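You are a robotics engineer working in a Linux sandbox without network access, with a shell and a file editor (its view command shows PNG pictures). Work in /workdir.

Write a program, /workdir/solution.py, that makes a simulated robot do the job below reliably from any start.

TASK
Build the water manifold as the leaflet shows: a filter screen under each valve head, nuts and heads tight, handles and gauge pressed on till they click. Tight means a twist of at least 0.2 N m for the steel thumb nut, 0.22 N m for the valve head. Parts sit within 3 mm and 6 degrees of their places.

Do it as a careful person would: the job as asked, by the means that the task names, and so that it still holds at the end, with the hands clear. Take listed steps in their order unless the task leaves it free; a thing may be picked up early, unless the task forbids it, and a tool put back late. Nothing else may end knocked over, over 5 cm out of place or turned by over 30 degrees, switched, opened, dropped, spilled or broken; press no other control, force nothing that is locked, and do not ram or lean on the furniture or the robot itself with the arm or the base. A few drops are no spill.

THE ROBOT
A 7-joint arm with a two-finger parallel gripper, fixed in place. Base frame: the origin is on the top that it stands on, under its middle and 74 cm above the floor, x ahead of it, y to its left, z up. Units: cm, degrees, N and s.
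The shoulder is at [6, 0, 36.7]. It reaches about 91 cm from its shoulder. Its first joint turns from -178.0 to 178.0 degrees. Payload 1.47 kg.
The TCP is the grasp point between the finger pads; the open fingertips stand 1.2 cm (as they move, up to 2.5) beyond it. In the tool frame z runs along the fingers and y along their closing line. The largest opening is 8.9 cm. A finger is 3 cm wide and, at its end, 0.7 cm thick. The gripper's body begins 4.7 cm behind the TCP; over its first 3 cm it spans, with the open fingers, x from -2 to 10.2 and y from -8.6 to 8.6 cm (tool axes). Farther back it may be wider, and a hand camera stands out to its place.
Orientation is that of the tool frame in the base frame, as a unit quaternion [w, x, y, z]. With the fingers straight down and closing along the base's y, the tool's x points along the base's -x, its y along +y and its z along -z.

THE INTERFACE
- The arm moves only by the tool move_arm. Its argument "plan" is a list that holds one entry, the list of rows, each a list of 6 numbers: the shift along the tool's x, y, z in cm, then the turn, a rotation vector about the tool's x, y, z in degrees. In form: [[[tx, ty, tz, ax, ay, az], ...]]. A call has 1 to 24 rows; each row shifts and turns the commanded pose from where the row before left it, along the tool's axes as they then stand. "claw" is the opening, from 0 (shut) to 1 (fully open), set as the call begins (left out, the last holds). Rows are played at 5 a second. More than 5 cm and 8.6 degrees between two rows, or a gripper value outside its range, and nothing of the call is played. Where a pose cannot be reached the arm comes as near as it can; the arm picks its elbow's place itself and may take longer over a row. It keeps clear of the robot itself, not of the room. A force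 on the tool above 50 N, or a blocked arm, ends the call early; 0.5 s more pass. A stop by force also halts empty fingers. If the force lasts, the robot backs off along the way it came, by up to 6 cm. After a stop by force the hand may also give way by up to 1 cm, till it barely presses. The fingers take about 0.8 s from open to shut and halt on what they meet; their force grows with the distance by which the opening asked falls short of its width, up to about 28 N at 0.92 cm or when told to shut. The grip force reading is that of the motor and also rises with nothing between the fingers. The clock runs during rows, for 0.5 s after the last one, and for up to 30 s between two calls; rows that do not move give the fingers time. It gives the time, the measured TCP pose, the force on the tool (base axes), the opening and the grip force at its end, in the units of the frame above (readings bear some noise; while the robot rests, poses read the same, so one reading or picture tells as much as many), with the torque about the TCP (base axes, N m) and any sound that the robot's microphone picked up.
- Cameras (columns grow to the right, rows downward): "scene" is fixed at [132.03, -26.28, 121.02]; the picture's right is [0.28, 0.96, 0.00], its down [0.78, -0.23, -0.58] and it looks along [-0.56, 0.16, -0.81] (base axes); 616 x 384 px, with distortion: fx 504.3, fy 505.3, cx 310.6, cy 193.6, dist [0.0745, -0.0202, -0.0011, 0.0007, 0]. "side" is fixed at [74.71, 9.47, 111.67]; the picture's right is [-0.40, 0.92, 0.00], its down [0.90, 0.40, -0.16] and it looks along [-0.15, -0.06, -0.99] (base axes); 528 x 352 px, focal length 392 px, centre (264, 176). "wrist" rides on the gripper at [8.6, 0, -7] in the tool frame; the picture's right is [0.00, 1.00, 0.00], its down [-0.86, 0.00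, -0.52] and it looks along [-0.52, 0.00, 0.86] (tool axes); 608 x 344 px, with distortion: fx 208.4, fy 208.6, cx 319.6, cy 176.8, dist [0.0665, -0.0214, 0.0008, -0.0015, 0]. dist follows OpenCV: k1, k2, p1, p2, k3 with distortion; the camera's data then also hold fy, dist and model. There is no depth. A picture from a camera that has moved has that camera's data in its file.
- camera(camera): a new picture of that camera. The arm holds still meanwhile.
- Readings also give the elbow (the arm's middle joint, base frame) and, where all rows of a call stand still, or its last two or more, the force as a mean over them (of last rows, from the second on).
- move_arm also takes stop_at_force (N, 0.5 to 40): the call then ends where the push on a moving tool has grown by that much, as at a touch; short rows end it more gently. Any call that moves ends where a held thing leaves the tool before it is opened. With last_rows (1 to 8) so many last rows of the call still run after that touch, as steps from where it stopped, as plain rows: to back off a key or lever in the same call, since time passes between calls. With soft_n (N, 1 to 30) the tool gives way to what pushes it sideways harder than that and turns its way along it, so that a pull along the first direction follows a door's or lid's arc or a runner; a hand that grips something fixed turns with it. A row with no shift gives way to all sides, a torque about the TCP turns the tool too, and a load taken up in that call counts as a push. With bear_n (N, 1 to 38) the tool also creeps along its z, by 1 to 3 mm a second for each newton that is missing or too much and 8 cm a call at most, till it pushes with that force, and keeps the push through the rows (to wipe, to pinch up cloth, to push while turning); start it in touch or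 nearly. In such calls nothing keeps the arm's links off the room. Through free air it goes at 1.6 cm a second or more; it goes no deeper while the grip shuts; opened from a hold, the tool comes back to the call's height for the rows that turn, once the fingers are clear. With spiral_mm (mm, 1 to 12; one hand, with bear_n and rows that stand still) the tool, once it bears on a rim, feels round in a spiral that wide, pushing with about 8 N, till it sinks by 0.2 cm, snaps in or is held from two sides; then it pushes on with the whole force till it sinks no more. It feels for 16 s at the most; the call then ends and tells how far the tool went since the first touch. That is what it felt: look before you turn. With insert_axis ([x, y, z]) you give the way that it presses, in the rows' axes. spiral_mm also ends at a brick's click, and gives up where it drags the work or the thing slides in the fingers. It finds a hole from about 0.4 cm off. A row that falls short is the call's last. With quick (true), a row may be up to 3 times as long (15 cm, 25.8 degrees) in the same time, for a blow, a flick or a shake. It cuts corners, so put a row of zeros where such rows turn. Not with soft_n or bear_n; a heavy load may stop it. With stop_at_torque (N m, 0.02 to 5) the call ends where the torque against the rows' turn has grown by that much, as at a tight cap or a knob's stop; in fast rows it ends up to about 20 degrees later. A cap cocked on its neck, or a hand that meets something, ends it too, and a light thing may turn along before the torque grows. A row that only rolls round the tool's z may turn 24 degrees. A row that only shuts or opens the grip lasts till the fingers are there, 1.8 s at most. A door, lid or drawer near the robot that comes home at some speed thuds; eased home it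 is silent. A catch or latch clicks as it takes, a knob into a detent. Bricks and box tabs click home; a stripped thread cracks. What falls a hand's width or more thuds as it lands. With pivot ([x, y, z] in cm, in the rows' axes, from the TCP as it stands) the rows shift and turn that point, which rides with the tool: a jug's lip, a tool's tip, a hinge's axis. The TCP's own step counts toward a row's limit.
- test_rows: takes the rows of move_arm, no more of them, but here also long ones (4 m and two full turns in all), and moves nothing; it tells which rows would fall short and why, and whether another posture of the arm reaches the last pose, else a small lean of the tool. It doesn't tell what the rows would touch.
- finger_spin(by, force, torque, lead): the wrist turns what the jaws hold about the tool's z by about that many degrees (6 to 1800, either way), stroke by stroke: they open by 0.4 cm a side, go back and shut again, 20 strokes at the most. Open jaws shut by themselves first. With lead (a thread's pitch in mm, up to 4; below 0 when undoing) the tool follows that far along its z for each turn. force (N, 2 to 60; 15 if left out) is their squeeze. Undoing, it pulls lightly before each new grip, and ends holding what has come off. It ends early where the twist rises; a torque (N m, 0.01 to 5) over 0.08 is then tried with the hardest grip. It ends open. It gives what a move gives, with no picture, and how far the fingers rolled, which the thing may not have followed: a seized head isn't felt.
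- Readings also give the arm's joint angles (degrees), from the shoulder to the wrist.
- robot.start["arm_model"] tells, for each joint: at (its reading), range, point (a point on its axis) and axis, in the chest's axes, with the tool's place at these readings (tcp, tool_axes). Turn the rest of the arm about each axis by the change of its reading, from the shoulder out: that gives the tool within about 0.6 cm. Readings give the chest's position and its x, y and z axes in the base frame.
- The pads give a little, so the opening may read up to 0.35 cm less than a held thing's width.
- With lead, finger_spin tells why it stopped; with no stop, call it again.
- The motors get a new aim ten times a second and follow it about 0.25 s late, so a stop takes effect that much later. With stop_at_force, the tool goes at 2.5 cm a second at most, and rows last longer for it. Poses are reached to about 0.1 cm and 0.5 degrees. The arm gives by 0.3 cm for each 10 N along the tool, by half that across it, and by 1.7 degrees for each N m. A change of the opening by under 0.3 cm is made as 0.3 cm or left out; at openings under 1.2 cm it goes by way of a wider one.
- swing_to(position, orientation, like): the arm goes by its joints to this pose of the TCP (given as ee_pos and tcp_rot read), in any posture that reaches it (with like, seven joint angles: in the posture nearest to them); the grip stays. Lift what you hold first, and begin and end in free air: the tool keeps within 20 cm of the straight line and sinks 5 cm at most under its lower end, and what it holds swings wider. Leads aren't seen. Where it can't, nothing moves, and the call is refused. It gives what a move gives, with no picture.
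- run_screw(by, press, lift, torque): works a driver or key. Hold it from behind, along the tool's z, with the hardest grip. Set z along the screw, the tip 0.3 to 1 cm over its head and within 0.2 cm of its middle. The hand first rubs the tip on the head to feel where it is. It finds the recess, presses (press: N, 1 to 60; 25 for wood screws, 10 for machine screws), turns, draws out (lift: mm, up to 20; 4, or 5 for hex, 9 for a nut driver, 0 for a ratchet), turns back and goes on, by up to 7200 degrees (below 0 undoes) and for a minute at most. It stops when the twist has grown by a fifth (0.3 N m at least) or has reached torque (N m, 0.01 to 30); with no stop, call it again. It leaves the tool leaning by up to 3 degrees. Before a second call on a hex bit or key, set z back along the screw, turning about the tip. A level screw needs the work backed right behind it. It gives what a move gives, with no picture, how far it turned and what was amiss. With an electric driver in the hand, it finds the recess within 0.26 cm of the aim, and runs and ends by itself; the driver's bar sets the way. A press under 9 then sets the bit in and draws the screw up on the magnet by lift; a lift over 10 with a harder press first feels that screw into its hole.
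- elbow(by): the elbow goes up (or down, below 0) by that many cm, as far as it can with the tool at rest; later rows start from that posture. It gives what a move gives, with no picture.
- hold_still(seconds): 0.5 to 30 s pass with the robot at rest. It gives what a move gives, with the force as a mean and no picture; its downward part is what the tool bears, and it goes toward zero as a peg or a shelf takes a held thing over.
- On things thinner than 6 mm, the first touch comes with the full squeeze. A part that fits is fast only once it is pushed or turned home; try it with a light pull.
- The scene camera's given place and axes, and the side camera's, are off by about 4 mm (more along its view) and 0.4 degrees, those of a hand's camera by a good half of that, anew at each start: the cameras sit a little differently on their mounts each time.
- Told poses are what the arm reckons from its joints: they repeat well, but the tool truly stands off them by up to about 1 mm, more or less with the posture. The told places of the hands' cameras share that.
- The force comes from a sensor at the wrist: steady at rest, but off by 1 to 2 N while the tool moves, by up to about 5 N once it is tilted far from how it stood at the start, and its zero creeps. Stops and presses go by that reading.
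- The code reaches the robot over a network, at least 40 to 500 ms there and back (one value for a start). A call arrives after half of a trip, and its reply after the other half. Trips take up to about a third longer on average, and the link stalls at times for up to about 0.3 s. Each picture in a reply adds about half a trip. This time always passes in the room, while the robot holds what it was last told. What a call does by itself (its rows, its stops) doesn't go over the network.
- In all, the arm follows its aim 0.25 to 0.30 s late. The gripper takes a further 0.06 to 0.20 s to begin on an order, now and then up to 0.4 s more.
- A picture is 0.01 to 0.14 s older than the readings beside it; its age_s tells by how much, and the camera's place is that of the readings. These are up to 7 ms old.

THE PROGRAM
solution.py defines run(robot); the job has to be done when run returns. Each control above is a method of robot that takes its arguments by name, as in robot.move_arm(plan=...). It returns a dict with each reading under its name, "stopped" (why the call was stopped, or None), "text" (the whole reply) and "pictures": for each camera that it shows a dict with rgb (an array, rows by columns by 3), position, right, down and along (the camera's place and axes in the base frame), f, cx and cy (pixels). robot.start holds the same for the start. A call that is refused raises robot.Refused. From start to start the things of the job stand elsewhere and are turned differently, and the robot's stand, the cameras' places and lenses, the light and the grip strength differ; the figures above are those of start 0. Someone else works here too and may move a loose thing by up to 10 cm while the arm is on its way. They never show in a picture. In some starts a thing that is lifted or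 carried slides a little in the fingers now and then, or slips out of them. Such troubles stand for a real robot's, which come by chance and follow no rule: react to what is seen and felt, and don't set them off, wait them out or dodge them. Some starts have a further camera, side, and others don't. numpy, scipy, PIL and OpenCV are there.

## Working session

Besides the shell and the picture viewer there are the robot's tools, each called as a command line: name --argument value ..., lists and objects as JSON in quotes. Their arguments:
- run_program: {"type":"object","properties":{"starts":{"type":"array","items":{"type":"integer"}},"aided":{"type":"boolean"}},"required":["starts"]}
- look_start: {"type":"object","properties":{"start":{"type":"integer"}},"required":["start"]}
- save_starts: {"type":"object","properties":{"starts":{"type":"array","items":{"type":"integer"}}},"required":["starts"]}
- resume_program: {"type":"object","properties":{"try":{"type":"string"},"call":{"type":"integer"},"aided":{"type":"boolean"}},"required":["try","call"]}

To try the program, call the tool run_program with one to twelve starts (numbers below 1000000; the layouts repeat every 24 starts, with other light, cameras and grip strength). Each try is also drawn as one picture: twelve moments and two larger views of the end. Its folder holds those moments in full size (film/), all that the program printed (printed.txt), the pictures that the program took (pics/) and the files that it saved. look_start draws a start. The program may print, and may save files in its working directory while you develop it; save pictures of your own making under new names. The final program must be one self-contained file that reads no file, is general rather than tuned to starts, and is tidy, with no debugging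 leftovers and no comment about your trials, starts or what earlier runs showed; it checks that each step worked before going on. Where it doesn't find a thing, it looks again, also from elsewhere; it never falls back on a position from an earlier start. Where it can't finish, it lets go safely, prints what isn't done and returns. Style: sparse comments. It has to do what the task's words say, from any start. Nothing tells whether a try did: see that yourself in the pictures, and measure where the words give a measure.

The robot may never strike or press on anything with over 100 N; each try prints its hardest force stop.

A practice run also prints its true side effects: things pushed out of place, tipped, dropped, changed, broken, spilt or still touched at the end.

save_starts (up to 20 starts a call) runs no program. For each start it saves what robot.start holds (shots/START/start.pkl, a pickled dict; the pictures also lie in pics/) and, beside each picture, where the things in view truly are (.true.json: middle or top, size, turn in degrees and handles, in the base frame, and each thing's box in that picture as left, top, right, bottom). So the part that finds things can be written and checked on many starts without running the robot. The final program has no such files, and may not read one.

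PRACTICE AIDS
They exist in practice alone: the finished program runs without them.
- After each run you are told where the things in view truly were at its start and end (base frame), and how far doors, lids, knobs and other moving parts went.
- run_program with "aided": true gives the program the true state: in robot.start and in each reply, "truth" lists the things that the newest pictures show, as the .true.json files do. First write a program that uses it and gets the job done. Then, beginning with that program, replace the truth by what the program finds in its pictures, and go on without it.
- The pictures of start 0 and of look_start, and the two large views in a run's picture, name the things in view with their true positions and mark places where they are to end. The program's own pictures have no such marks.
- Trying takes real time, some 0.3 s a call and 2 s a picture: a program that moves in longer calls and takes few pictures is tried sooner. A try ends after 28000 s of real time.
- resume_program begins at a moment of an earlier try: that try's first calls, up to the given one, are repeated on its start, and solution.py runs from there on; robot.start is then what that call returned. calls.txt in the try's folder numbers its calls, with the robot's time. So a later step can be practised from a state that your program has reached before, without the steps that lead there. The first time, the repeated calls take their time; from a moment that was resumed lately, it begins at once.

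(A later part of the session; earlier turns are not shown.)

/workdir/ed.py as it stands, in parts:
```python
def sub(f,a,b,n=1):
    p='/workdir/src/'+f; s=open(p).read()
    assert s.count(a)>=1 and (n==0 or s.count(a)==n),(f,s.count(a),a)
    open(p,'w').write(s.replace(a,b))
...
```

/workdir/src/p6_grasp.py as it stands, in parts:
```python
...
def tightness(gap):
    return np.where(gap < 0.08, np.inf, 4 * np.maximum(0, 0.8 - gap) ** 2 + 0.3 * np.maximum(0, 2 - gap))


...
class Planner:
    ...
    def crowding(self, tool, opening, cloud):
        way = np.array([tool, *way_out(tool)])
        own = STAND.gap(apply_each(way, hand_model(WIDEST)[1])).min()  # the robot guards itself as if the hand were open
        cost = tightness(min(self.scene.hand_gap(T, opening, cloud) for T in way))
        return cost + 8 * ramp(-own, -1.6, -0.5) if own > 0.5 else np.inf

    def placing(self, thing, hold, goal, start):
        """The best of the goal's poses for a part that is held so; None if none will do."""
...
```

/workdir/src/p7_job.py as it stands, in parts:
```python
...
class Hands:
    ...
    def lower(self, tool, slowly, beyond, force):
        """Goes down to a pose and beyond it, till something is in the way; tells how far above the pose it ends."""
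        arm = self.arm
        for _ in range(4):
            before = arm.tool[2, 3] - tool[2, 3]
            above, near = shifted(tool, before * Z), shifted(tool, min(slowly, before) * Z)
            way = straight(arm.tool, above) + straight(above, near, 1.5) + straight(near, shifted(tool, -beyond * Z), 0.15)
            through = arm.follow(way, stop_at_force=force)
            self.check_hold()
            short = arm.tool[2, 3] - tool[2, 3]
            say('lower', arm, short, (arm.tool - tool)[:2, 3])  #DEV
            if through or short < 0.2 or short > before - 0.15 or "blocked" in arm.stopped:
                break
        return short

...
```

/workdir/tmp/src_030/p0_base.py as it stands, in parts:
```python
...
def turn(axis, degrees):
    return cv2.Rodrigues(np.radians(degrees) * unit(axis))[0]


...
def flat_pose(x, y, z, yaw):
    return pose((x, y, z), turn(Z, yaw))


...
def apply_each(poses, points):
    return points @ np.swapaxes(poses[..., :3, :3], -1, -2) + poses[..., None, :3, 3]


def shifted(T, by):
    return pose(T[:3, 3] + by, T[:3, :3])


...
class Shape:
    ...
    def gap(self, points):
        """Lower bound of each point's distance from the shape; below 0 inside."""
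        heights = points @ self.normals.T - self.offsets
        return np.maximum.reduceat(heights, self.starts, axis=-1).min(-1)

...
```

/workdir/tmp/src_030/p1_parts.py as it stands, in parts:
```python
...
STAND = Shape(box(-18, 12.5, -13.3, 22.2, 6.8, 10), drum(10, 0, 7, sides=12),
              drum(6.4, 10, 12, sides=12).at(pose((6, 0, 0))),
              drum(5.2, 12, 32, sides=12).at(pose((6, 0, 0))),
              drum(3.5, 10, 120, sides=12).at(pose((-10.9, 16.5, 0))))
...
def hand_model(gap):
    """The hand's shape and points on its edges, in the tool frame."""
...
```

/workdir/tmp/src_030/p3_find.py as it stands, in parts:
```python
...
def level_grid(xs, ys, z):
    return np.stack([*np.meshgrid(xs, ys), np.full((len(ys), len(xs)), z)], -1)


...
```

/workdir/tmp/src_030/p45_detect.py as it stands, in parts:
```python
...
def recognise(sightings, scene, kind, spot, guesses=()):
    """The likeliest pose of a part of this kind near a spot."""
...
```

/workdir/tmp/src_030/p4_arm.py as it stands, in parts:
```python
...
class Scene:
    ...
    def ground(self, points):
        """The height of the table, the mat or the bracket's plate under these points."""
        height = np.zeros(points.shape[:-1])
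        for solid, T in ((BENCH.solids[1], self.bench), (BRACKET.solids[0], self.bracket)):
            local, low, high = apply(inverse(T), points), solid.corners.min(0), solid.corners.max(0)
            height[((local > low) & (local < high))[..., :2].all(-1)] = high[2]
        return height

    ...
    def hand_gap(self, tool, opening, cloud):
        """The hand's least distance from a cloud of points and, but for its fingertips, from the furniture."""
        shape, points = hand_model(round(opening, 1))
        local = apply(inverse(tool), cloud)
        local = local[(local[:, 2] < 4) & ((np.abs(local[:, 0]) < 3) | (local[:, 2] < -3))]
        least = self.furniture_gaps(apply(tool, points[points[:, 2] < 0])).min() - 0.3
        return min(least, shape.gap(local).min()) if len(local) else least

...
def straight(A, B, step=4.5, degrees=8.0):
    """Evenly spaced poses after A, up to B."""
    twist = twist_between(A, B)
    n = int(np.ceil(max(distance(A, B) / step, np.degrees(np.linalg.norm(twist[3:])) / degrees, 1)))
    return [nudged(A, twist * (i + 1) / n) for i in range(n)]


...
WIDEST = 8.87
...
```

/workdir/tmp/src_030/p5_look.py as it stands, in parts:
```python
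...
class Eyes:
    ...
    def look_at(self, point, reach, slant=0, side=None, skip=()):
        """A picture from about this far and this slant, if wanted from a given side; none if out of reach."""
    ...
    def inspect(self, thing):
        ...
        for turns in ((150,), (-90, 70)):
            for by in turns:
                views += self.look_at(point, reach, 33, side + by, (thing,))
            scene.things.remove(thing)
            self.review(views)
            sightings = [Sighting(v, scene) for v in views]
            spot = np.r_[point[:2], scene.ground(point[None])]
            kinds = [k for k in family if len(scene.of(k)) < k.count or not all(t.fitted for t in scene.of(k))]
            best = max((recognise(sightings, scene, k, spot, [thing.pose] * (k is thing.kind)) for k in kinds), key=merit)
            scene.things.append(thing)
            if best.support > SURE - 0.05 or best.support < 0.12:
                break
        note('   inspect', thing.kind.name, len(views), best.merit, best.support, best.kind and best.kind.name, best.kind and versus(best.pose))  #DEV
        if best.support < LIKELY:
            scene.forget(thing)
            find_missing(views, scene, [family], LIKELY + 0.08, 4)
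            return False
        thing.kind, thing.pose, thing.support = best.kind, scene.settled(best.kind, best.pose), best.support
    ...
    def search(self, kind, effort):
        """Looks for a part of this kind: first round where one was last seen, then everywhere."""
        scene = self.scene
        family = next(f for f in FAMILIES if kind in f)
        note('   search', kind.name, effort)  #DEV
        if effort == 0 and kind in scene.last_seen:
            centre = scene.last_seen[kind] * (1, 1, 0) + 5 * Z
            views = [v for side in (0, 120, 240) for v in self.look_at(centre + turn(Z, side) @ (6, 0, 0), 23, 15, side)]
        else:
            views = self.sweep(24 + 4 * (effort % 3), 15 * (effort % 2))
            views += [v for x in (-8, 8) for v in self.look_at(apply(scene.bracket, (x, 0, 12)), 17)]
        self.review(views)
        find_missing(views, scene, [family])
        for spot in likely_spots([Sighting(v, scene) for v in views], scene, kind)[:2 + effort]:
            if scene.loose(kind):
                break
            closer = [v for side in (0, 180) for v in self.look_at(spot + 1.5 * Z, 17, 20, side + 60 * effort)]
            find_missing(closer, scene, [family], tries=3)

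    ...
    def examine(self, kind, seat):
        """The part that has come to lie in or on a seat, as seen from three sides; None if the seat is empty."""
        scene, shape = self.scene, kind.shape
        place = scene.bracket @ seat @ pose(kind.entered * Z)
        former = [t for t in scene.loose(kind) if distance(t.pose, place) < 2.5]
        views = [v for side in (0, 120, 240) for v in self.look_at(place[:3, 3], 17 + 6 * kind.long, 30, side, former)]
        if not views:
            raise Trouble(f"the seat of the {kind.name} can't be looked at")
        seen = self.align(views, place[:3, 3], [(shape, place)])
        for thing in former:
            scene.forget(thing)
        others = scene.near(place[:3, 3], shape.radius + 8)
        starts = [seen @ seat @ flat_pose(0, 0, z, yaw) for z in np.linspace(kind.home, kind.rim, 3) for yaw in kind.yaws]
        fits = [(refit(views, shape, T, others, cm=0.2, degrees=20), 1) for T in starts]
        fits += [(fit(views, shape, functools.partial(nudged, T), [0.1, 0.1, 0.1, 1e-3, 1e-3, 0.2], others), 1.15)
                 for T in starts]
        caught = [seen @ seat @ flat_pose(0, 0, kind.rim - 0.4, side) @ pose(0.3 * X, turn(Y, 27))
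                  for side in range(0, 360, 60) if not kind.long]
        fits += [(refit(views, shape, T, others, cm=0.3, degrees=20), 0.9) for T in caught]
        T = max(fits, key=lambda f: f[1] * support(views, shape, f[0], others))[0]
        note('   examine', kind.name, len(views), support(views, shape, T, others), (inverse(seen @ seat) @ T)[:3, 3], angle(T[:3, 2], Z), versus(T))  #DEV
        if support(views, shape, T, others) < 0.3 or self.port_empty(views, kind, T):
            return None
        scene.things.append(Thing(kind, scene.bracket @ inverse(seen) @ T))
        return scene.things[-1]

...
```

```bash
cd /workdir && cat src/p2_fit.py src/p3_find.py src/p45_detect.py
```

```text
# ---------------------------------------------------------------- fitting shapes to pictures

def outline(view, shape, T, others=(), spacing=1.5):
    """Visible edge samples of a shape: local points, pixels and pixel normals."""
    edges, fraction = shape.visible_edges(apply(inverse(T), view.eye), spacing / view.scale(T[:3, 3]))
    local, tangent = shape.edge_points(edges, fraction)
    points = apply(T, local)
    pixels = view.project(points)
    run = view.project(apply(T, local + 0.05 * tangent)) - pixels
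    keep = view.shows(pixels) & (np.linalg.norm(run, axis=1) > 0.012 * view.scale(T[:3, 3]))
    for other, place in others:
        back = inverse(place)
        keep &= ~other.hides(apply(back, view.eye), apply(back, points))
    outline.last = edges[keep], fraction[keep]  #DEV
    return local[keep], pixels[keep], unit(run[keep])[:, ::-1] * (1, -1)


def find_edges(view, pixels, normals, reach, faint=0.14):
    """The likeliest step in colour along each normal: where it lies and how clear it is."""
    steps = np.arange(-np.ceil(reach) - 1, np.ceil(reach) + 1.01, 0.5)
    line = pixels[:, None] + normals[:, None] * steps[:, None]
    side = 0.7 * normals[:, None, ::-1] * (1, -1)
    left, right = sample(view.tones, line - side), sample(view.tones, line + side)
    slope = length((left + right)[:, 2:] - (left + right)[:, :-2]) / 2
    askew = length(left - right)[:, 2:-2]
    before, middle, after = slope[:, :-2], slope[:, 1:-1], slope[:, 2:]
    offset = steps[2:-2] + 0.25 * (before - after) / np.minimum(before - 2 * middle + after, -1e-6)
    clarity = middle ** 2 / (middle ** 2 + faint ** 2 + 2 * askew ** 2) * ((middle >= before) & (middle > after))
    best = np.argmax(clarity * middle ** 0.3 * np.exp(-np.minimum((offset / reach) ** 2, 30)), 1)
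    rows = np.arange(len(best))
    return np.clip(offset[rows, best], -2 * reach, 2 * reach), clarity[rows, best]


def match_edges(view, shape, T, reach, others=()):
    local, pixels, normals = outline(view, shape, T, others)
    if not len(local):
        return local, pixels, normals, np.zeros(0)
    offset, clarity = find_edges(view, pixels, normals, reach)
    return local, pixels + normals * offset[:, None], normals, clarity


def edge_errors(view, T, marks):
    local, pixels, normals, _ = marks
    return np.sum((view.project(apply(T, local)) - pixels) * normals, 1)


def robust_step(errors, x, weights, spread, slack):
    """Gauss-Newton steps on errors(x), with x held to about +-slack."""
    base = errors(x)
    J = np.column_stack([(errors(x + d) - base) / 1e-4 for d in 1e-4 * np.eye(len(x))])
    prior = np.diag((2.0 / np.asarray(slack, float)) ** 2)
    step = np.zeros(len(x))
    for _ in range(4):
        w = weights / (1 + ((base + J @ step) / spread) ** 2)
        step = -np.linalg.solve(J.T @ (J * w[:, None]) + prior, J.T @ (w * base) + prior @ x)
    return x + step


def fit(views, shape, place, slack, others=(), reaches=(4, 3, 2, 1.5, 1.2)):
    """The pose place(x) at which the shape's edges lie best on those in the views."""
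    x = np.zeros(len(slack))
    for reach in reaches:
        marks = [match_edges(v, shape, place(x), reach, others) for v in views]

        def errors(trial):
            T = place(trial)
            return np.concatenate([edge_errors(v, T, m) for v, m in zip(views, marks)])

        x = robust_step(errors, x, np.concatenate([m[3] for m in marks]), 0.4 * reach, slack)
    return place(x)


def sliding(T):
    """Poses that differ from T by a level shift and a turn about the vertical."""
    return lambda x: nudged(T, np.array([x[0], x[1], 0, 0, 0, x[2]]))


def refit(views, shape, T, others=(), cm=0.6, degrees=20, **options):
    slack = [cm] * 3 + [np.radians(degrees)] * 3
    return fit(views, shape, functools.partial(nudged, T), slack, others, **options)


def edge_support(view, shape, T, others=()):
    """For each visible edge sample, how clearly the picture has an edge there."""
    _, pixels, normals = outline(view, shape, T, others)
    if not len(pixels):
        return np.zeros(0)
    offset, clarity = find_edges(view, pixels, normals, 2)
    weighted = normals.T * clarity
    shift = np.linalg.solve(weighted @ normals + np.eye(2), weighted @ offset)
    offset, clarity = find_edges(view, pixels + shift, normals, 1.5, faint=0.07)
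    return clarity * np.exp(-(offset / 0.8) ** 2)


def support(views, shape, T, others=()):
    """The share of the shape's outline that lies on edges in the views."""
    return float(np.concatenate([edge_support(v, shape, T, others) for v in views] + [[0]]).mean())


# ---------------------------------------------------------------- finding the bracket and the leaflet

def ramp(value, low, high):
    return np.clip((value - low) / (high - low), 0, 1)


def level_grid(xs, ys, z):
    return np.stack([*np.meshgrid(xs, ys), np.full((len(ys), len(xs)), z)], -1)


def log_colours(view):
    return np.log(cv2.GaussianBlur(view.rgb.astype(np.float32), (0, 0), 0.6) + 8)


def spot_bracket(views):
    """The bracket's rough pose, from its red and blue stripes; None if they don't show."""
    xs, ys = np.arange(-30, 100, 0.5), np.arange(-85, 85, 0.5)
    grid = level_grid(xs, ys, 1.7)
    maps = []
    for view in views:
        pixels = view.project(grid)
        r, g, b = np.moveaxis(sample(log_colours(view), pixels), -1, 0) * view.shows(pixels)
        maps.append((ramp(r - g - np.abs(g - b), 0.15, 0.5), ramp(b - r, 0.2, 0.55)))
    best = (0.4, None)
    offsets = level_grid(*[np.arange(-14, 14.1, 0.5)] * 2, 0)
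    for yaw in range(0, 360, 4):
        local = offsets @ turn(Z, yaw)
        stripes = [(np.abs(local[..., 0]) < 8.5) & (np.abs(local[..., 1] - y) < 1.2) for y in (BAR_Y, -BAR_Y)]
        plate = (np.abs(local[..., 0]) < 11) & (np.abs(local[..., 1]) < 8)
        kernels = [s / s.sum() - 1.5 * (plate & ~s) / (plate & ~s).sum() for s in stripes]
        score = np.zeros(grid.shape[:2])
        for colours in maps:
            red, blue = (np.maximum(cv2.filter2D(c, -1, k), 0) for c, k in zip(colours, kernels))
            score += red * blue
        row, column = np.unravel_index(score.argmax(), score.shape)
        if score[row, column] > best[0]:
            best = (score[row, column], flat_pose(xs[column], ys[row], 0, yaw))
    return best[1]


def place_bracket(views, guesses, shape=BRACKET):
    starts = [T @ pose((x, y, 0)) for T in guesses for x in np.arange(-2.4, 2.5, 0.8) for y in (-0.4, 0.4)]
    fits = [fit(views, shape, sliding(T), [3, 3, 0.2], reaches=(8, 5, 3)) for T in starts]
    return max(fits, key=lambda T: support(views, shape, T))


def calibrate(views, bracket):
    """The hand camera's error of mounting and the bracket's pose, fitted together."""
    def settle(x):
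        error = nudged(np.eye(4), x[3:])
        for view in views:
            view.pose = view.told @ error
        return error, sliding(bracket)(x)

    x = np.zeros(9)
    for reach in (7, 5, 4, 3, 2, 1.5, 1.2, 1.2):
        marks = [match_edges(v, BRACKET, settle(x)[1], reach) for v in views]

        def errors(trial):
            T = settle(trial)[1]
            return np.concatenate([edge_errors(v, T, m) for v, m in zip(views, marks)])

        x = robust_step(errors, x, np.concatenate([m[3] for m in marks]), 0.4 * reach,
                        [3, 3, 0.2] + [0.5] * 3 + [0.012] * 3)
    return settle(x)


def mat_colours(view, bench):
    """The picture's log colours relative to those of the mat."""
    colours = log_colours(view)
    spots = level_grid(np.arange(-41, 41.1, 1), np.arange(-17, 13.1, 1), MAT_TOP)
    pixels = view.project(apply(bench, spots))
    bare = view.shows(pixels) & ((np.abs(spots[..., 0]) > 15) | (np.abs(spots[..., 1]) > 11))
    return colours - np.median(sample(colours, pixels)[bare] if bare.sum() > 20 else colours.reshape(-1, 3), 0)


def find_leaflet(views, bench, former=None):
    """The pose of the leaflet's stand: a pale, printed board that rises from the wooden top."""
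    across = np.linspace(-19.5, 19.5, 9)
    board = [(x, 15.1 * s, 0.4 + 26.1 * s) for x in across for s in (0.03, 0.15, 0.4, 0.7, 0.95)]
    wood = [(x, -1.2, 0) for x in across] + [(x, y, 0) for x in (-22.5, 22.5) for y in (-1, 0, 1)]
    weights = np.r_[np.full(len(board), 1 / len(board)), np.full(len(wood), -1 / len(wood))]
    pale = [ramp(c[..., 2] - c[..., 0], 0.05, 0.2) * ramp(c[..., 1], -1.0, -0.6)
            for c in (mat_colours(v, bench) for v in views)]

    def paleness(points):
        """For each view: 0.5 where the points look pale, -0.5 where they don't, 0 where they don't show."""
        pixels = [v.project(points) for v in views]
        return np.array([(sample(image, p) - 0.5) * v.shows(p) for v, image, p in zip(views, pale, pixels)])

    def shown(T):
        face = paleness(apply(T, board)[None])
        edges = sum(edge_support(v, LEAFLET, T).sum() / v.scale(T[:3, 3]) for v in views)
        return edges * (0.5 + face.sum() / (np.count_nonzero(face) + 1)) ** 2 / (1 + abs(T[2, 3]) / 12)

    def fitted(T):
        slack = [5, 5, 0.03 if T[2, 3] < 1 else 0.3, 1e-5, 1e-5, 0.2]
        return fit(views, LEAFLET, functools.partial(nudged, T), slack, reaches=(8, 6, 4, 3, 2, 1.5))

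    yaws, guesses = np.arange(-36, 37, 3), [] if former is None else [former]
    for height in (0, 3.5):
        spots = level_grid(np.arange(-50, 50, 1.5), np.arange(-2, 38, 1.0), height).reshape(-1, 1, 3)
        score = np.array([paleness(apply(bench, spots + (board + wood) @ turn(Z, yaw).T)).sum(0) @ weights
                          for yaw in yaws])
        for _ in range(6):
            i, j = np.unravel_index(score.argmax(), score.shape)
            score[np.ix_(np.abs(yaws - yaws[i]) < 5, length(spots - spots[j])[:, 0] < 2.5)] = -9
            guesses.append(bench @ flat_pose(*spots[j, 0], yaws[i]))
    best = max(map(fitted, guesses), key=shown)
    return max((fitted(best @ pose((x, 0, 0))) for x in range(-10, 11, 2)), key=shown)


# ---------------------------------------------------------------- finding the loose parts

LIKELY, SURE = 0.22, 0.48  # shares of an outline that lie on edges in the pictures
Match = collections.namedtuple("Match", "merit support kind pose")
NOTHING = Match(0, 0, None, None)
merit = operator.attrgetter("merit")
DOUBT = {"steel": 0.3, "white": 0.35, "brown": 0.3}


def paint_match(colours, paint):
    """How well log colours, taken relative to the mat's, agree with a paint: 0 to 1."""
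    r, g, b = np.moveaxis(colours, -1, 0)
    if paint == "red":
        return ramp(r - g - np.maximum(g - b, 0), 0.25, 0.5)
    if paint == "blue":
        return ramp(b - r, 0.6, 0.85)
    if paint == "brass":
        return ramp(g - b, 0.14, 0.3)
    if paint == "brown":
        return ramp(r - g, 0.09, 0.15) * ramp(g - r, -0.45, -0.3)
    if paint == "black":
        return ramp(-g, 0.5, 0.9) * ramp(b - g, -0.2, -0.05)
    if paint == "hole":
        return ramp(-g, 0.3, 0.9)
    pale = ramp(b - r, 0.1, 0.2) * ramp(r - b, -0.85, -0.6)
    if paint == "mesh":
        return ramp(0.3 * pale - g, 0.15, 0.5) * ramp(b - g, -0.2, -0.05)
    if paint == "steel":
        return np.maximum(pale, 0.6 * ramp(-g, 0.2, 0.7) * ramp(b - g, -0.2, -0.05)) * ramp(g, -1.6, -1.2)
    return pale * (ramp(g, -0.45, -0.2) if paint == "white" else ramp(g, -1.4, -1))


class Sighting:
    """A view, with those of its pixels set aside that known things explain."""

    def __init__(self, view, scene):
        self.view, self.colours = view, mat_colours(view, scene.bench)
        self.free = view.clear.copy()
        self.wooden = np.ones_like(self.free)
        coarse = level_grid(np.arange(0.5, view.size[0], 2), np.arange(0.5, view.size[1], 2), 0)[..., :2]
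        beneath = apply(inverse(scene.bench), view.on_level(coarse, 0))[:, 1].reshape(coarse.shape[:2])
        self.wooden[cv2.resize(beneath, view.size) < TABLE_EDGE + 0.25] = 0
        for shape, T in scene.furniture() + scene.bodies():
            self.explain(shape, T)

    def explain(self, shape, T):
        covered = np.zeros_like(self.free)
        for solid in shape.solids:
            self.view.fill(covered, apply(T, solid.corners), 1 if solid is BRACKET.solids[0] else 2)
        covered = cv2.dilate(covered, np.ones((5, 5), np.uint8))
        self.wooden[covered > 0] = 0
        self.free[covered > 1] = 0

    def evidence(self, points, paints):
        """For each paint: how well the pixels at these points match it, and whether they can tell."""
        pixels = self.view.project(points)
        colours, free, wooden = (sample(image, pixels) for image in (self.colours, self.free, self.wooden))
        return [(paint_match(colours, p), free if p in ("red", "blue", "brass", "hole") else free * wooden)
                for p in paints]

    def worth(self, point, radius):
        """How much this view tells about a place."""
        pixels = self.view.project(point + level_grid(*[np.linspace(-0.6, 0.6, 5) * radius] * 2, 0))
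        steep = unit(self.view.eye - point)[2]
        return sample(self.free, pixels).mean() * ramp(steep, 0.4, 0.7) / np.linalg.norm(self.view.eye - point)


def likely_spots(sightings, scene, kind):
    """Places where the kind's paint shows in most views, the likeliest first."""
    grid = apply(scene.bench, level_grid(np.arange(-70, 64, 0.5), np.arange(TABLE_EDGE - 1, 36, 0.5), 0))
    grid[..., 2] = scene.ground(grid)
    heat = 0
    for rise in (1.3, min(np.ptp(kind.shape.corners[:, 2]), 4)):
        total, weight = 0, 0.3
        for sighting in sightings:
            (match, telling), = sighting.evidence(grid + rise * Z, [kind.paint])
            share = telling * np.minimum(30 / np.linalg.norm(sighting.view.eye - grid, axis=2), 1.2) ** 4
            total, weight = total + share * match, weight + share
        heat = np.maximum(heat, (total / weight) ** 2)
    blur = min(kind.shape.radius, 5) * 0.7
    heat = ndimage.gaussian_filter(heat, blur) - 0.7 * ndimage.gaussian_filter(heat, 2.5 * blur)
    peaks = (heat == ndimage.maximum_filter(heat, int(3 * blur) | 1)) & (heat > 0.02) & (STAND.gap(grid + 8 * Z) > 0)
    return grid[peaks][np.argsort(-heat[peaks])]


class Patch:
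    """The best views of one place, laid flat on a level through it, to match painted outlines against."""

    def __init__(self, sightings, kind, spot, span):
        self.shape, self.centre = kind.shape, spot + 1.2 * Z
        self.step = np.clip(self.shape.radius / 12, 0.14, 0.4)
        self.half = int((self.shape.radius + 2) / self.step)
        self.span = int(span / self.step)
        self.paints = list(dict.fromkeys(s.colour for s in self.shape.solids))
        marks = self.step * np.arange(-self.half - self.span, self.half + self.span + 1)
        worth = [s.worth(self.centre, self.shape.radius) for s in sightings]
        self.sightings = [sightings[i] for i in np.argsort(worth)[:-5:-1] if worth[i] > 0.3 * max(worth)]
        self.views, self.maps = [s.view for s in self.sightings], []
        doubts = [DOUBT.get(p, 0.5) for p in self.paints] + [0]
        for sighting in self.sightings:
            found = sighting.evidence(self.centre + level_grid(marks, marks, 0), self.paints + [kind.paint])
            layers = [(match - doubt) * telling for (match, telling), doubt in zip(found, doubts)]
            self.maps.append(np.float32(np.dstack(layers) * unit(sighting.view.eye - self.centre)[2]))

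    def template(self, eye, T):
        canvas = np.zeros((2 * self.half + 1, 2 * self.half + 1, len(self.paints) + 1), np.float32)
        layers = np.eye(canvas.shape[2])
        facing = np.sign((eye - T[:3, 3]) @ T[:3, 2])
        hulls = []
        for solid in sorted(self.shape.solids, key=lambda s: (s.corners[:, 2] * facing).max()):
            rays = apply(T, solid.corners) - eye
            flat = (eye + rays * (self.centre[2] - eye[2]) / rays[:, 2:] - T[:3, 3])[:, :2]
            hulls.append((cv2.convexHull(np.int32((flat / self.step + self.half) * 8 + 0.5)), solid.colour))
        cv2.polylines(canvas, [h for h, _ in hulls], True, -0.5 * layers[-1], 5, shift=3)
        for hull, paint in hulls:
            cv2.fillConvexPoly(canvas, hull, layers[self.paints.index(paint)] * (1 + 3 * (paint == "hole")), shift=3)
        return canvas

    def scores(self, T):
        """The area that the pose explains, less the area that speaks against it, for each level shift."""
        total = sum(cv2.matchTemplate(m, self.template(v.eye, T), cv2.TM_CCORR) for v, m in zip(self.views, self.maps))
        return total * self.step ** 2 / len(self.views)

    def best_shift(self, T):
        _, score, _, cell = cv2.minMaxLoc(self.scores(T))
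        return score, shifted(T, np.r_[(np.array(cell) - self.span) * self.step, 0])

    def score(self, T):
        cell = (T[:2, 3] - self.centre[:2]) / self.step + self.span
        return sample(self.scores(T), cell[None, None]).item()


def holes_shown(sightings, shape, T):
    """Above 0 where the holes that should be in sight look dark, below 0 where they don't."""
    holes = np.array([s.corners.mean(0) for s in shape.solids if s.colour == "hole"]).reshape(-1, 3)
    total = 0
    for sighting in sightings if len(holes) else ():
        eye = apply(inverse(T), sighting.view.eye)
        (dark, telling), = sighting.evidence(apply(T, holes)[None], ["hole"])
        total += np.sum((dark - 0.4) * telling * ~shape.hides(eye, holes)) * ramp(abs(unit(eye)[2]), 0.3, 0.6)
    return np.clip(total / len(sightings), -0.4, 0.4)


def recognise(sightings, scene, kind, spot, guesses=()):
    """The likeliest pose of a part of this kind near a spot."""
    shape = kind.shape
    for span in ([shape.radius, 1.6] if kind.long else [shape.radius]):
        patch = Patch(sightings, kind, spot, span)
        if not patch.views:
            return NOTHING
        levels = np.unique(scene.ground(spot + level_grid(*[np.linspace(-1, 1, 3) * min(shape.radius + 0.5, 4)] * 2, 0)))
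        trials = [patch.best_shift(pose((*spot[:2], level - (shape.corners @ R[2]).min()), R))
                  for R in kind.rests for level in levels]
        trials.sort(key=lambda t: -t[0])
        spot = np.r_[trials[0][1][:2, 3], spot[2]]
    others = scene.near(spot, shape.radius + 3)

    def rated(T, odds):
        edges = support(patch.views, shape, T, others)
        afloat = scene.gap(apply(T, shape.cloud))
        odds *= np.exp(2 * holes_shown(patch.sightings, shape, T)) / (1 + (afloat / 0.6) ** 2)
        return Match(odds * patch.score(T) * edges ** 3, edges, kind, T)

    def settled(T):
        level = fit(patch.views, shape, functools.partial(nudged, T), [0.6, 0.6, 0.2, 1e-3, 1e-3, 0.4], others,
                    reaches=(3, 2, 1.5))
        free = refit(patch.views, shape, level, others, reaches=(2.5, 1.5, 1.2))
        return max(rated(level, 1.25), rated(free, 1), key=merit)

    best, begun = max([NOTHING, *map(settled, guesses)], key=merit), []
    for score, T in trials:
        alike = [S for S in begun if np.allclose(S[2], T[2], atol=0.01)]
        sure = best.support > SURE
        if score <= 0.3 * trials[0][0] or len(begun) >= (5 if sure or best.support < LIKELY else 12):
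            break
        if len(alike) < (2 if sure else 8) and all(angle(T[:3, 2], S[:3, 2]) > 30 for S in alike):
            begun.append(T)
            best = max(best, settled(T), key=merit)
    if kind is CLAMPS and best.kind:
        other = settled(best.pose @ rolled(90 * (not kind.face(best.pose)) - roll_of(best.pose)))
        best = max(best, other, key=lambda m: m.merit * np.exp(4 * holes_shown(patch.sightings, shape, m.pose)))
    elif kind.long and best.support > 0.12 and (best.support < SURE or abs(roll_of(best.pose)) > 10):
        upright = best.pose @ rolled(-roll_of(best.pose))
        for T, roll in itertools.product((upright, upright @ HALF_TURN), (*kind.faces, ON_OUTLETS)):
            best = max(best, settled(T @ rolled(roll)), key=merit)
    tilt = 8 if kind.long else 18
    for axis, degrees in ((Y, tilt), (Y, -tilt), (X, tilt), (X, -tilt), (Z, 1.4 * tilt)):
        if best.support > LIKELY and (best.support < SURE or len(levels) > 1):
            best = max(best, settled(best.pose @ pose(rotation=turn(axis, degrees))), key=merit)
    return best


def find_missing(views, scene, families=FAMILIES, least=LIKELY, tries=8):
    """Adds to the scene those parts that it lacks and the views show."""
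    families = [f for f in families if any(len(scene.of(k)) < k.count for k in f)]
    sightings = [Sighting(v, scene) for v in views if families]
    for family in families:
        tried = {}
        while wanted := [k for k in family if len(scene.of(k)) < k.count]:
            best = NOTHING
            for spot in likely_spots(sightings, scene, wanted[0])[:tries]:
                if tuple(spot) not in tried:
                    tried[tuple(spot)] = [recognise(sightings, scene, k, spot) for k in wanted]
                best = max(best, *(m for m in tried[tuple(spot)] if m.kind in wanted), NOTHING, key=merit)
                if best.support > SURE:
                    break
            if best.support < least:
                break
            scene.things.append(Thing(best.kind, best.pose))
            scene.things[-1].info = best.merit, best.support, []  #DEV
            for sighting in sightings:
                sighting.explain(best.kind.shape, best.pose)
            tried = {s: m for s, m in tried.items() if length(s - best.pose[:3, 3]) > 3 * best.kind.shape.radius}
```

```bash
cd /workdir && cat > tmp/e.py <<'E'
from ed import *
sub('p45_detect.py','''        levels = np.unique(scene.ground(spot + level_grid(*[np.linspace(-1, 1, 3) * min(shape.radius + 0.5, 4)] * 2, 0)))
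''','''        marks = np.linspace(-1, 1, 3) * min(shape.radius + 0.5, 4)
        levels = np.unique(scene.ground(spot + level_grid(marks, marks, 0)))
''')
sub('p5_look.py','''            best = max((recognise(sightings, scene, k, spot, [thing.pose] * (k is thing.kind)) for k in kinds), key=merit)
''','''            matches = (recognise(sightings, scene, k, spot, [thing.pose] * (k is thing.kind)) for k in kinds)
            best = max(matches, key=merit)
''')
sub('p5_look.py','''            views = [v for side in (0, 120, 240) for v in self.look_at(centre + turn(Z, side) @ (6, 0, 0), 23, 15, side)]
''','''            views = [v for side in (0, 120, 240) for v in self.look_at(centre + 6 * turn(Z, side) @ X, 23, 15, side)]
''')
sub('p5_look.py','''        starts = [seen @ seat @ flat_pose(0, 0, z, yaw) for z in np.linspace(kind.home, kind.rim, 3) for yaw in kind.yaws]
''','''        starts = [seen @ seat @ flat_pose(0, 0, z, yaw)
                  for z in np.linspace(kind.home, kind.rim, 3) for yaw in kind.yaws]
''')
sub('p6_grasp.py','''        own = STAND.gap(apply_each(way, hand_model(WIDEST)[1])).min()  # the robot guards itself as if the hand were open
        cost = tightness(min(self.scene.hand_gap(T, opening, cloud) for T in way))
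''','''        cost = tightness(min(self.scene.hand_gap(T, opening, cloud) for T in way))
        # The robot keeps off its own stand as if the hand were wide open.
        own = STAND.gap(apply_each(way, hand_model(WIDEST)[1])).min()
''')
sub('p7_job.py','''            above, near = shifted(tool, before * Z), shifted(tool, min(slowly, before) * Z)
            way = straight(arm.tool, above) + straight(above, near, 1.5) + straight(near, shifted(tool, -beyond * Z), 0.15)
''','''            above, near, end = (shifted(tool, height * Z) for height in (before, min(slowly, before), -beyond))
            way = straight(arm.tool, above) + straight(above, near, 1.5) + straight(near, end, 0.15)
''')
E
./py.sh tmp/e.py; ./final.sh; ./mk.sh
```

```text
  2074  12512 101095 solution.py
```

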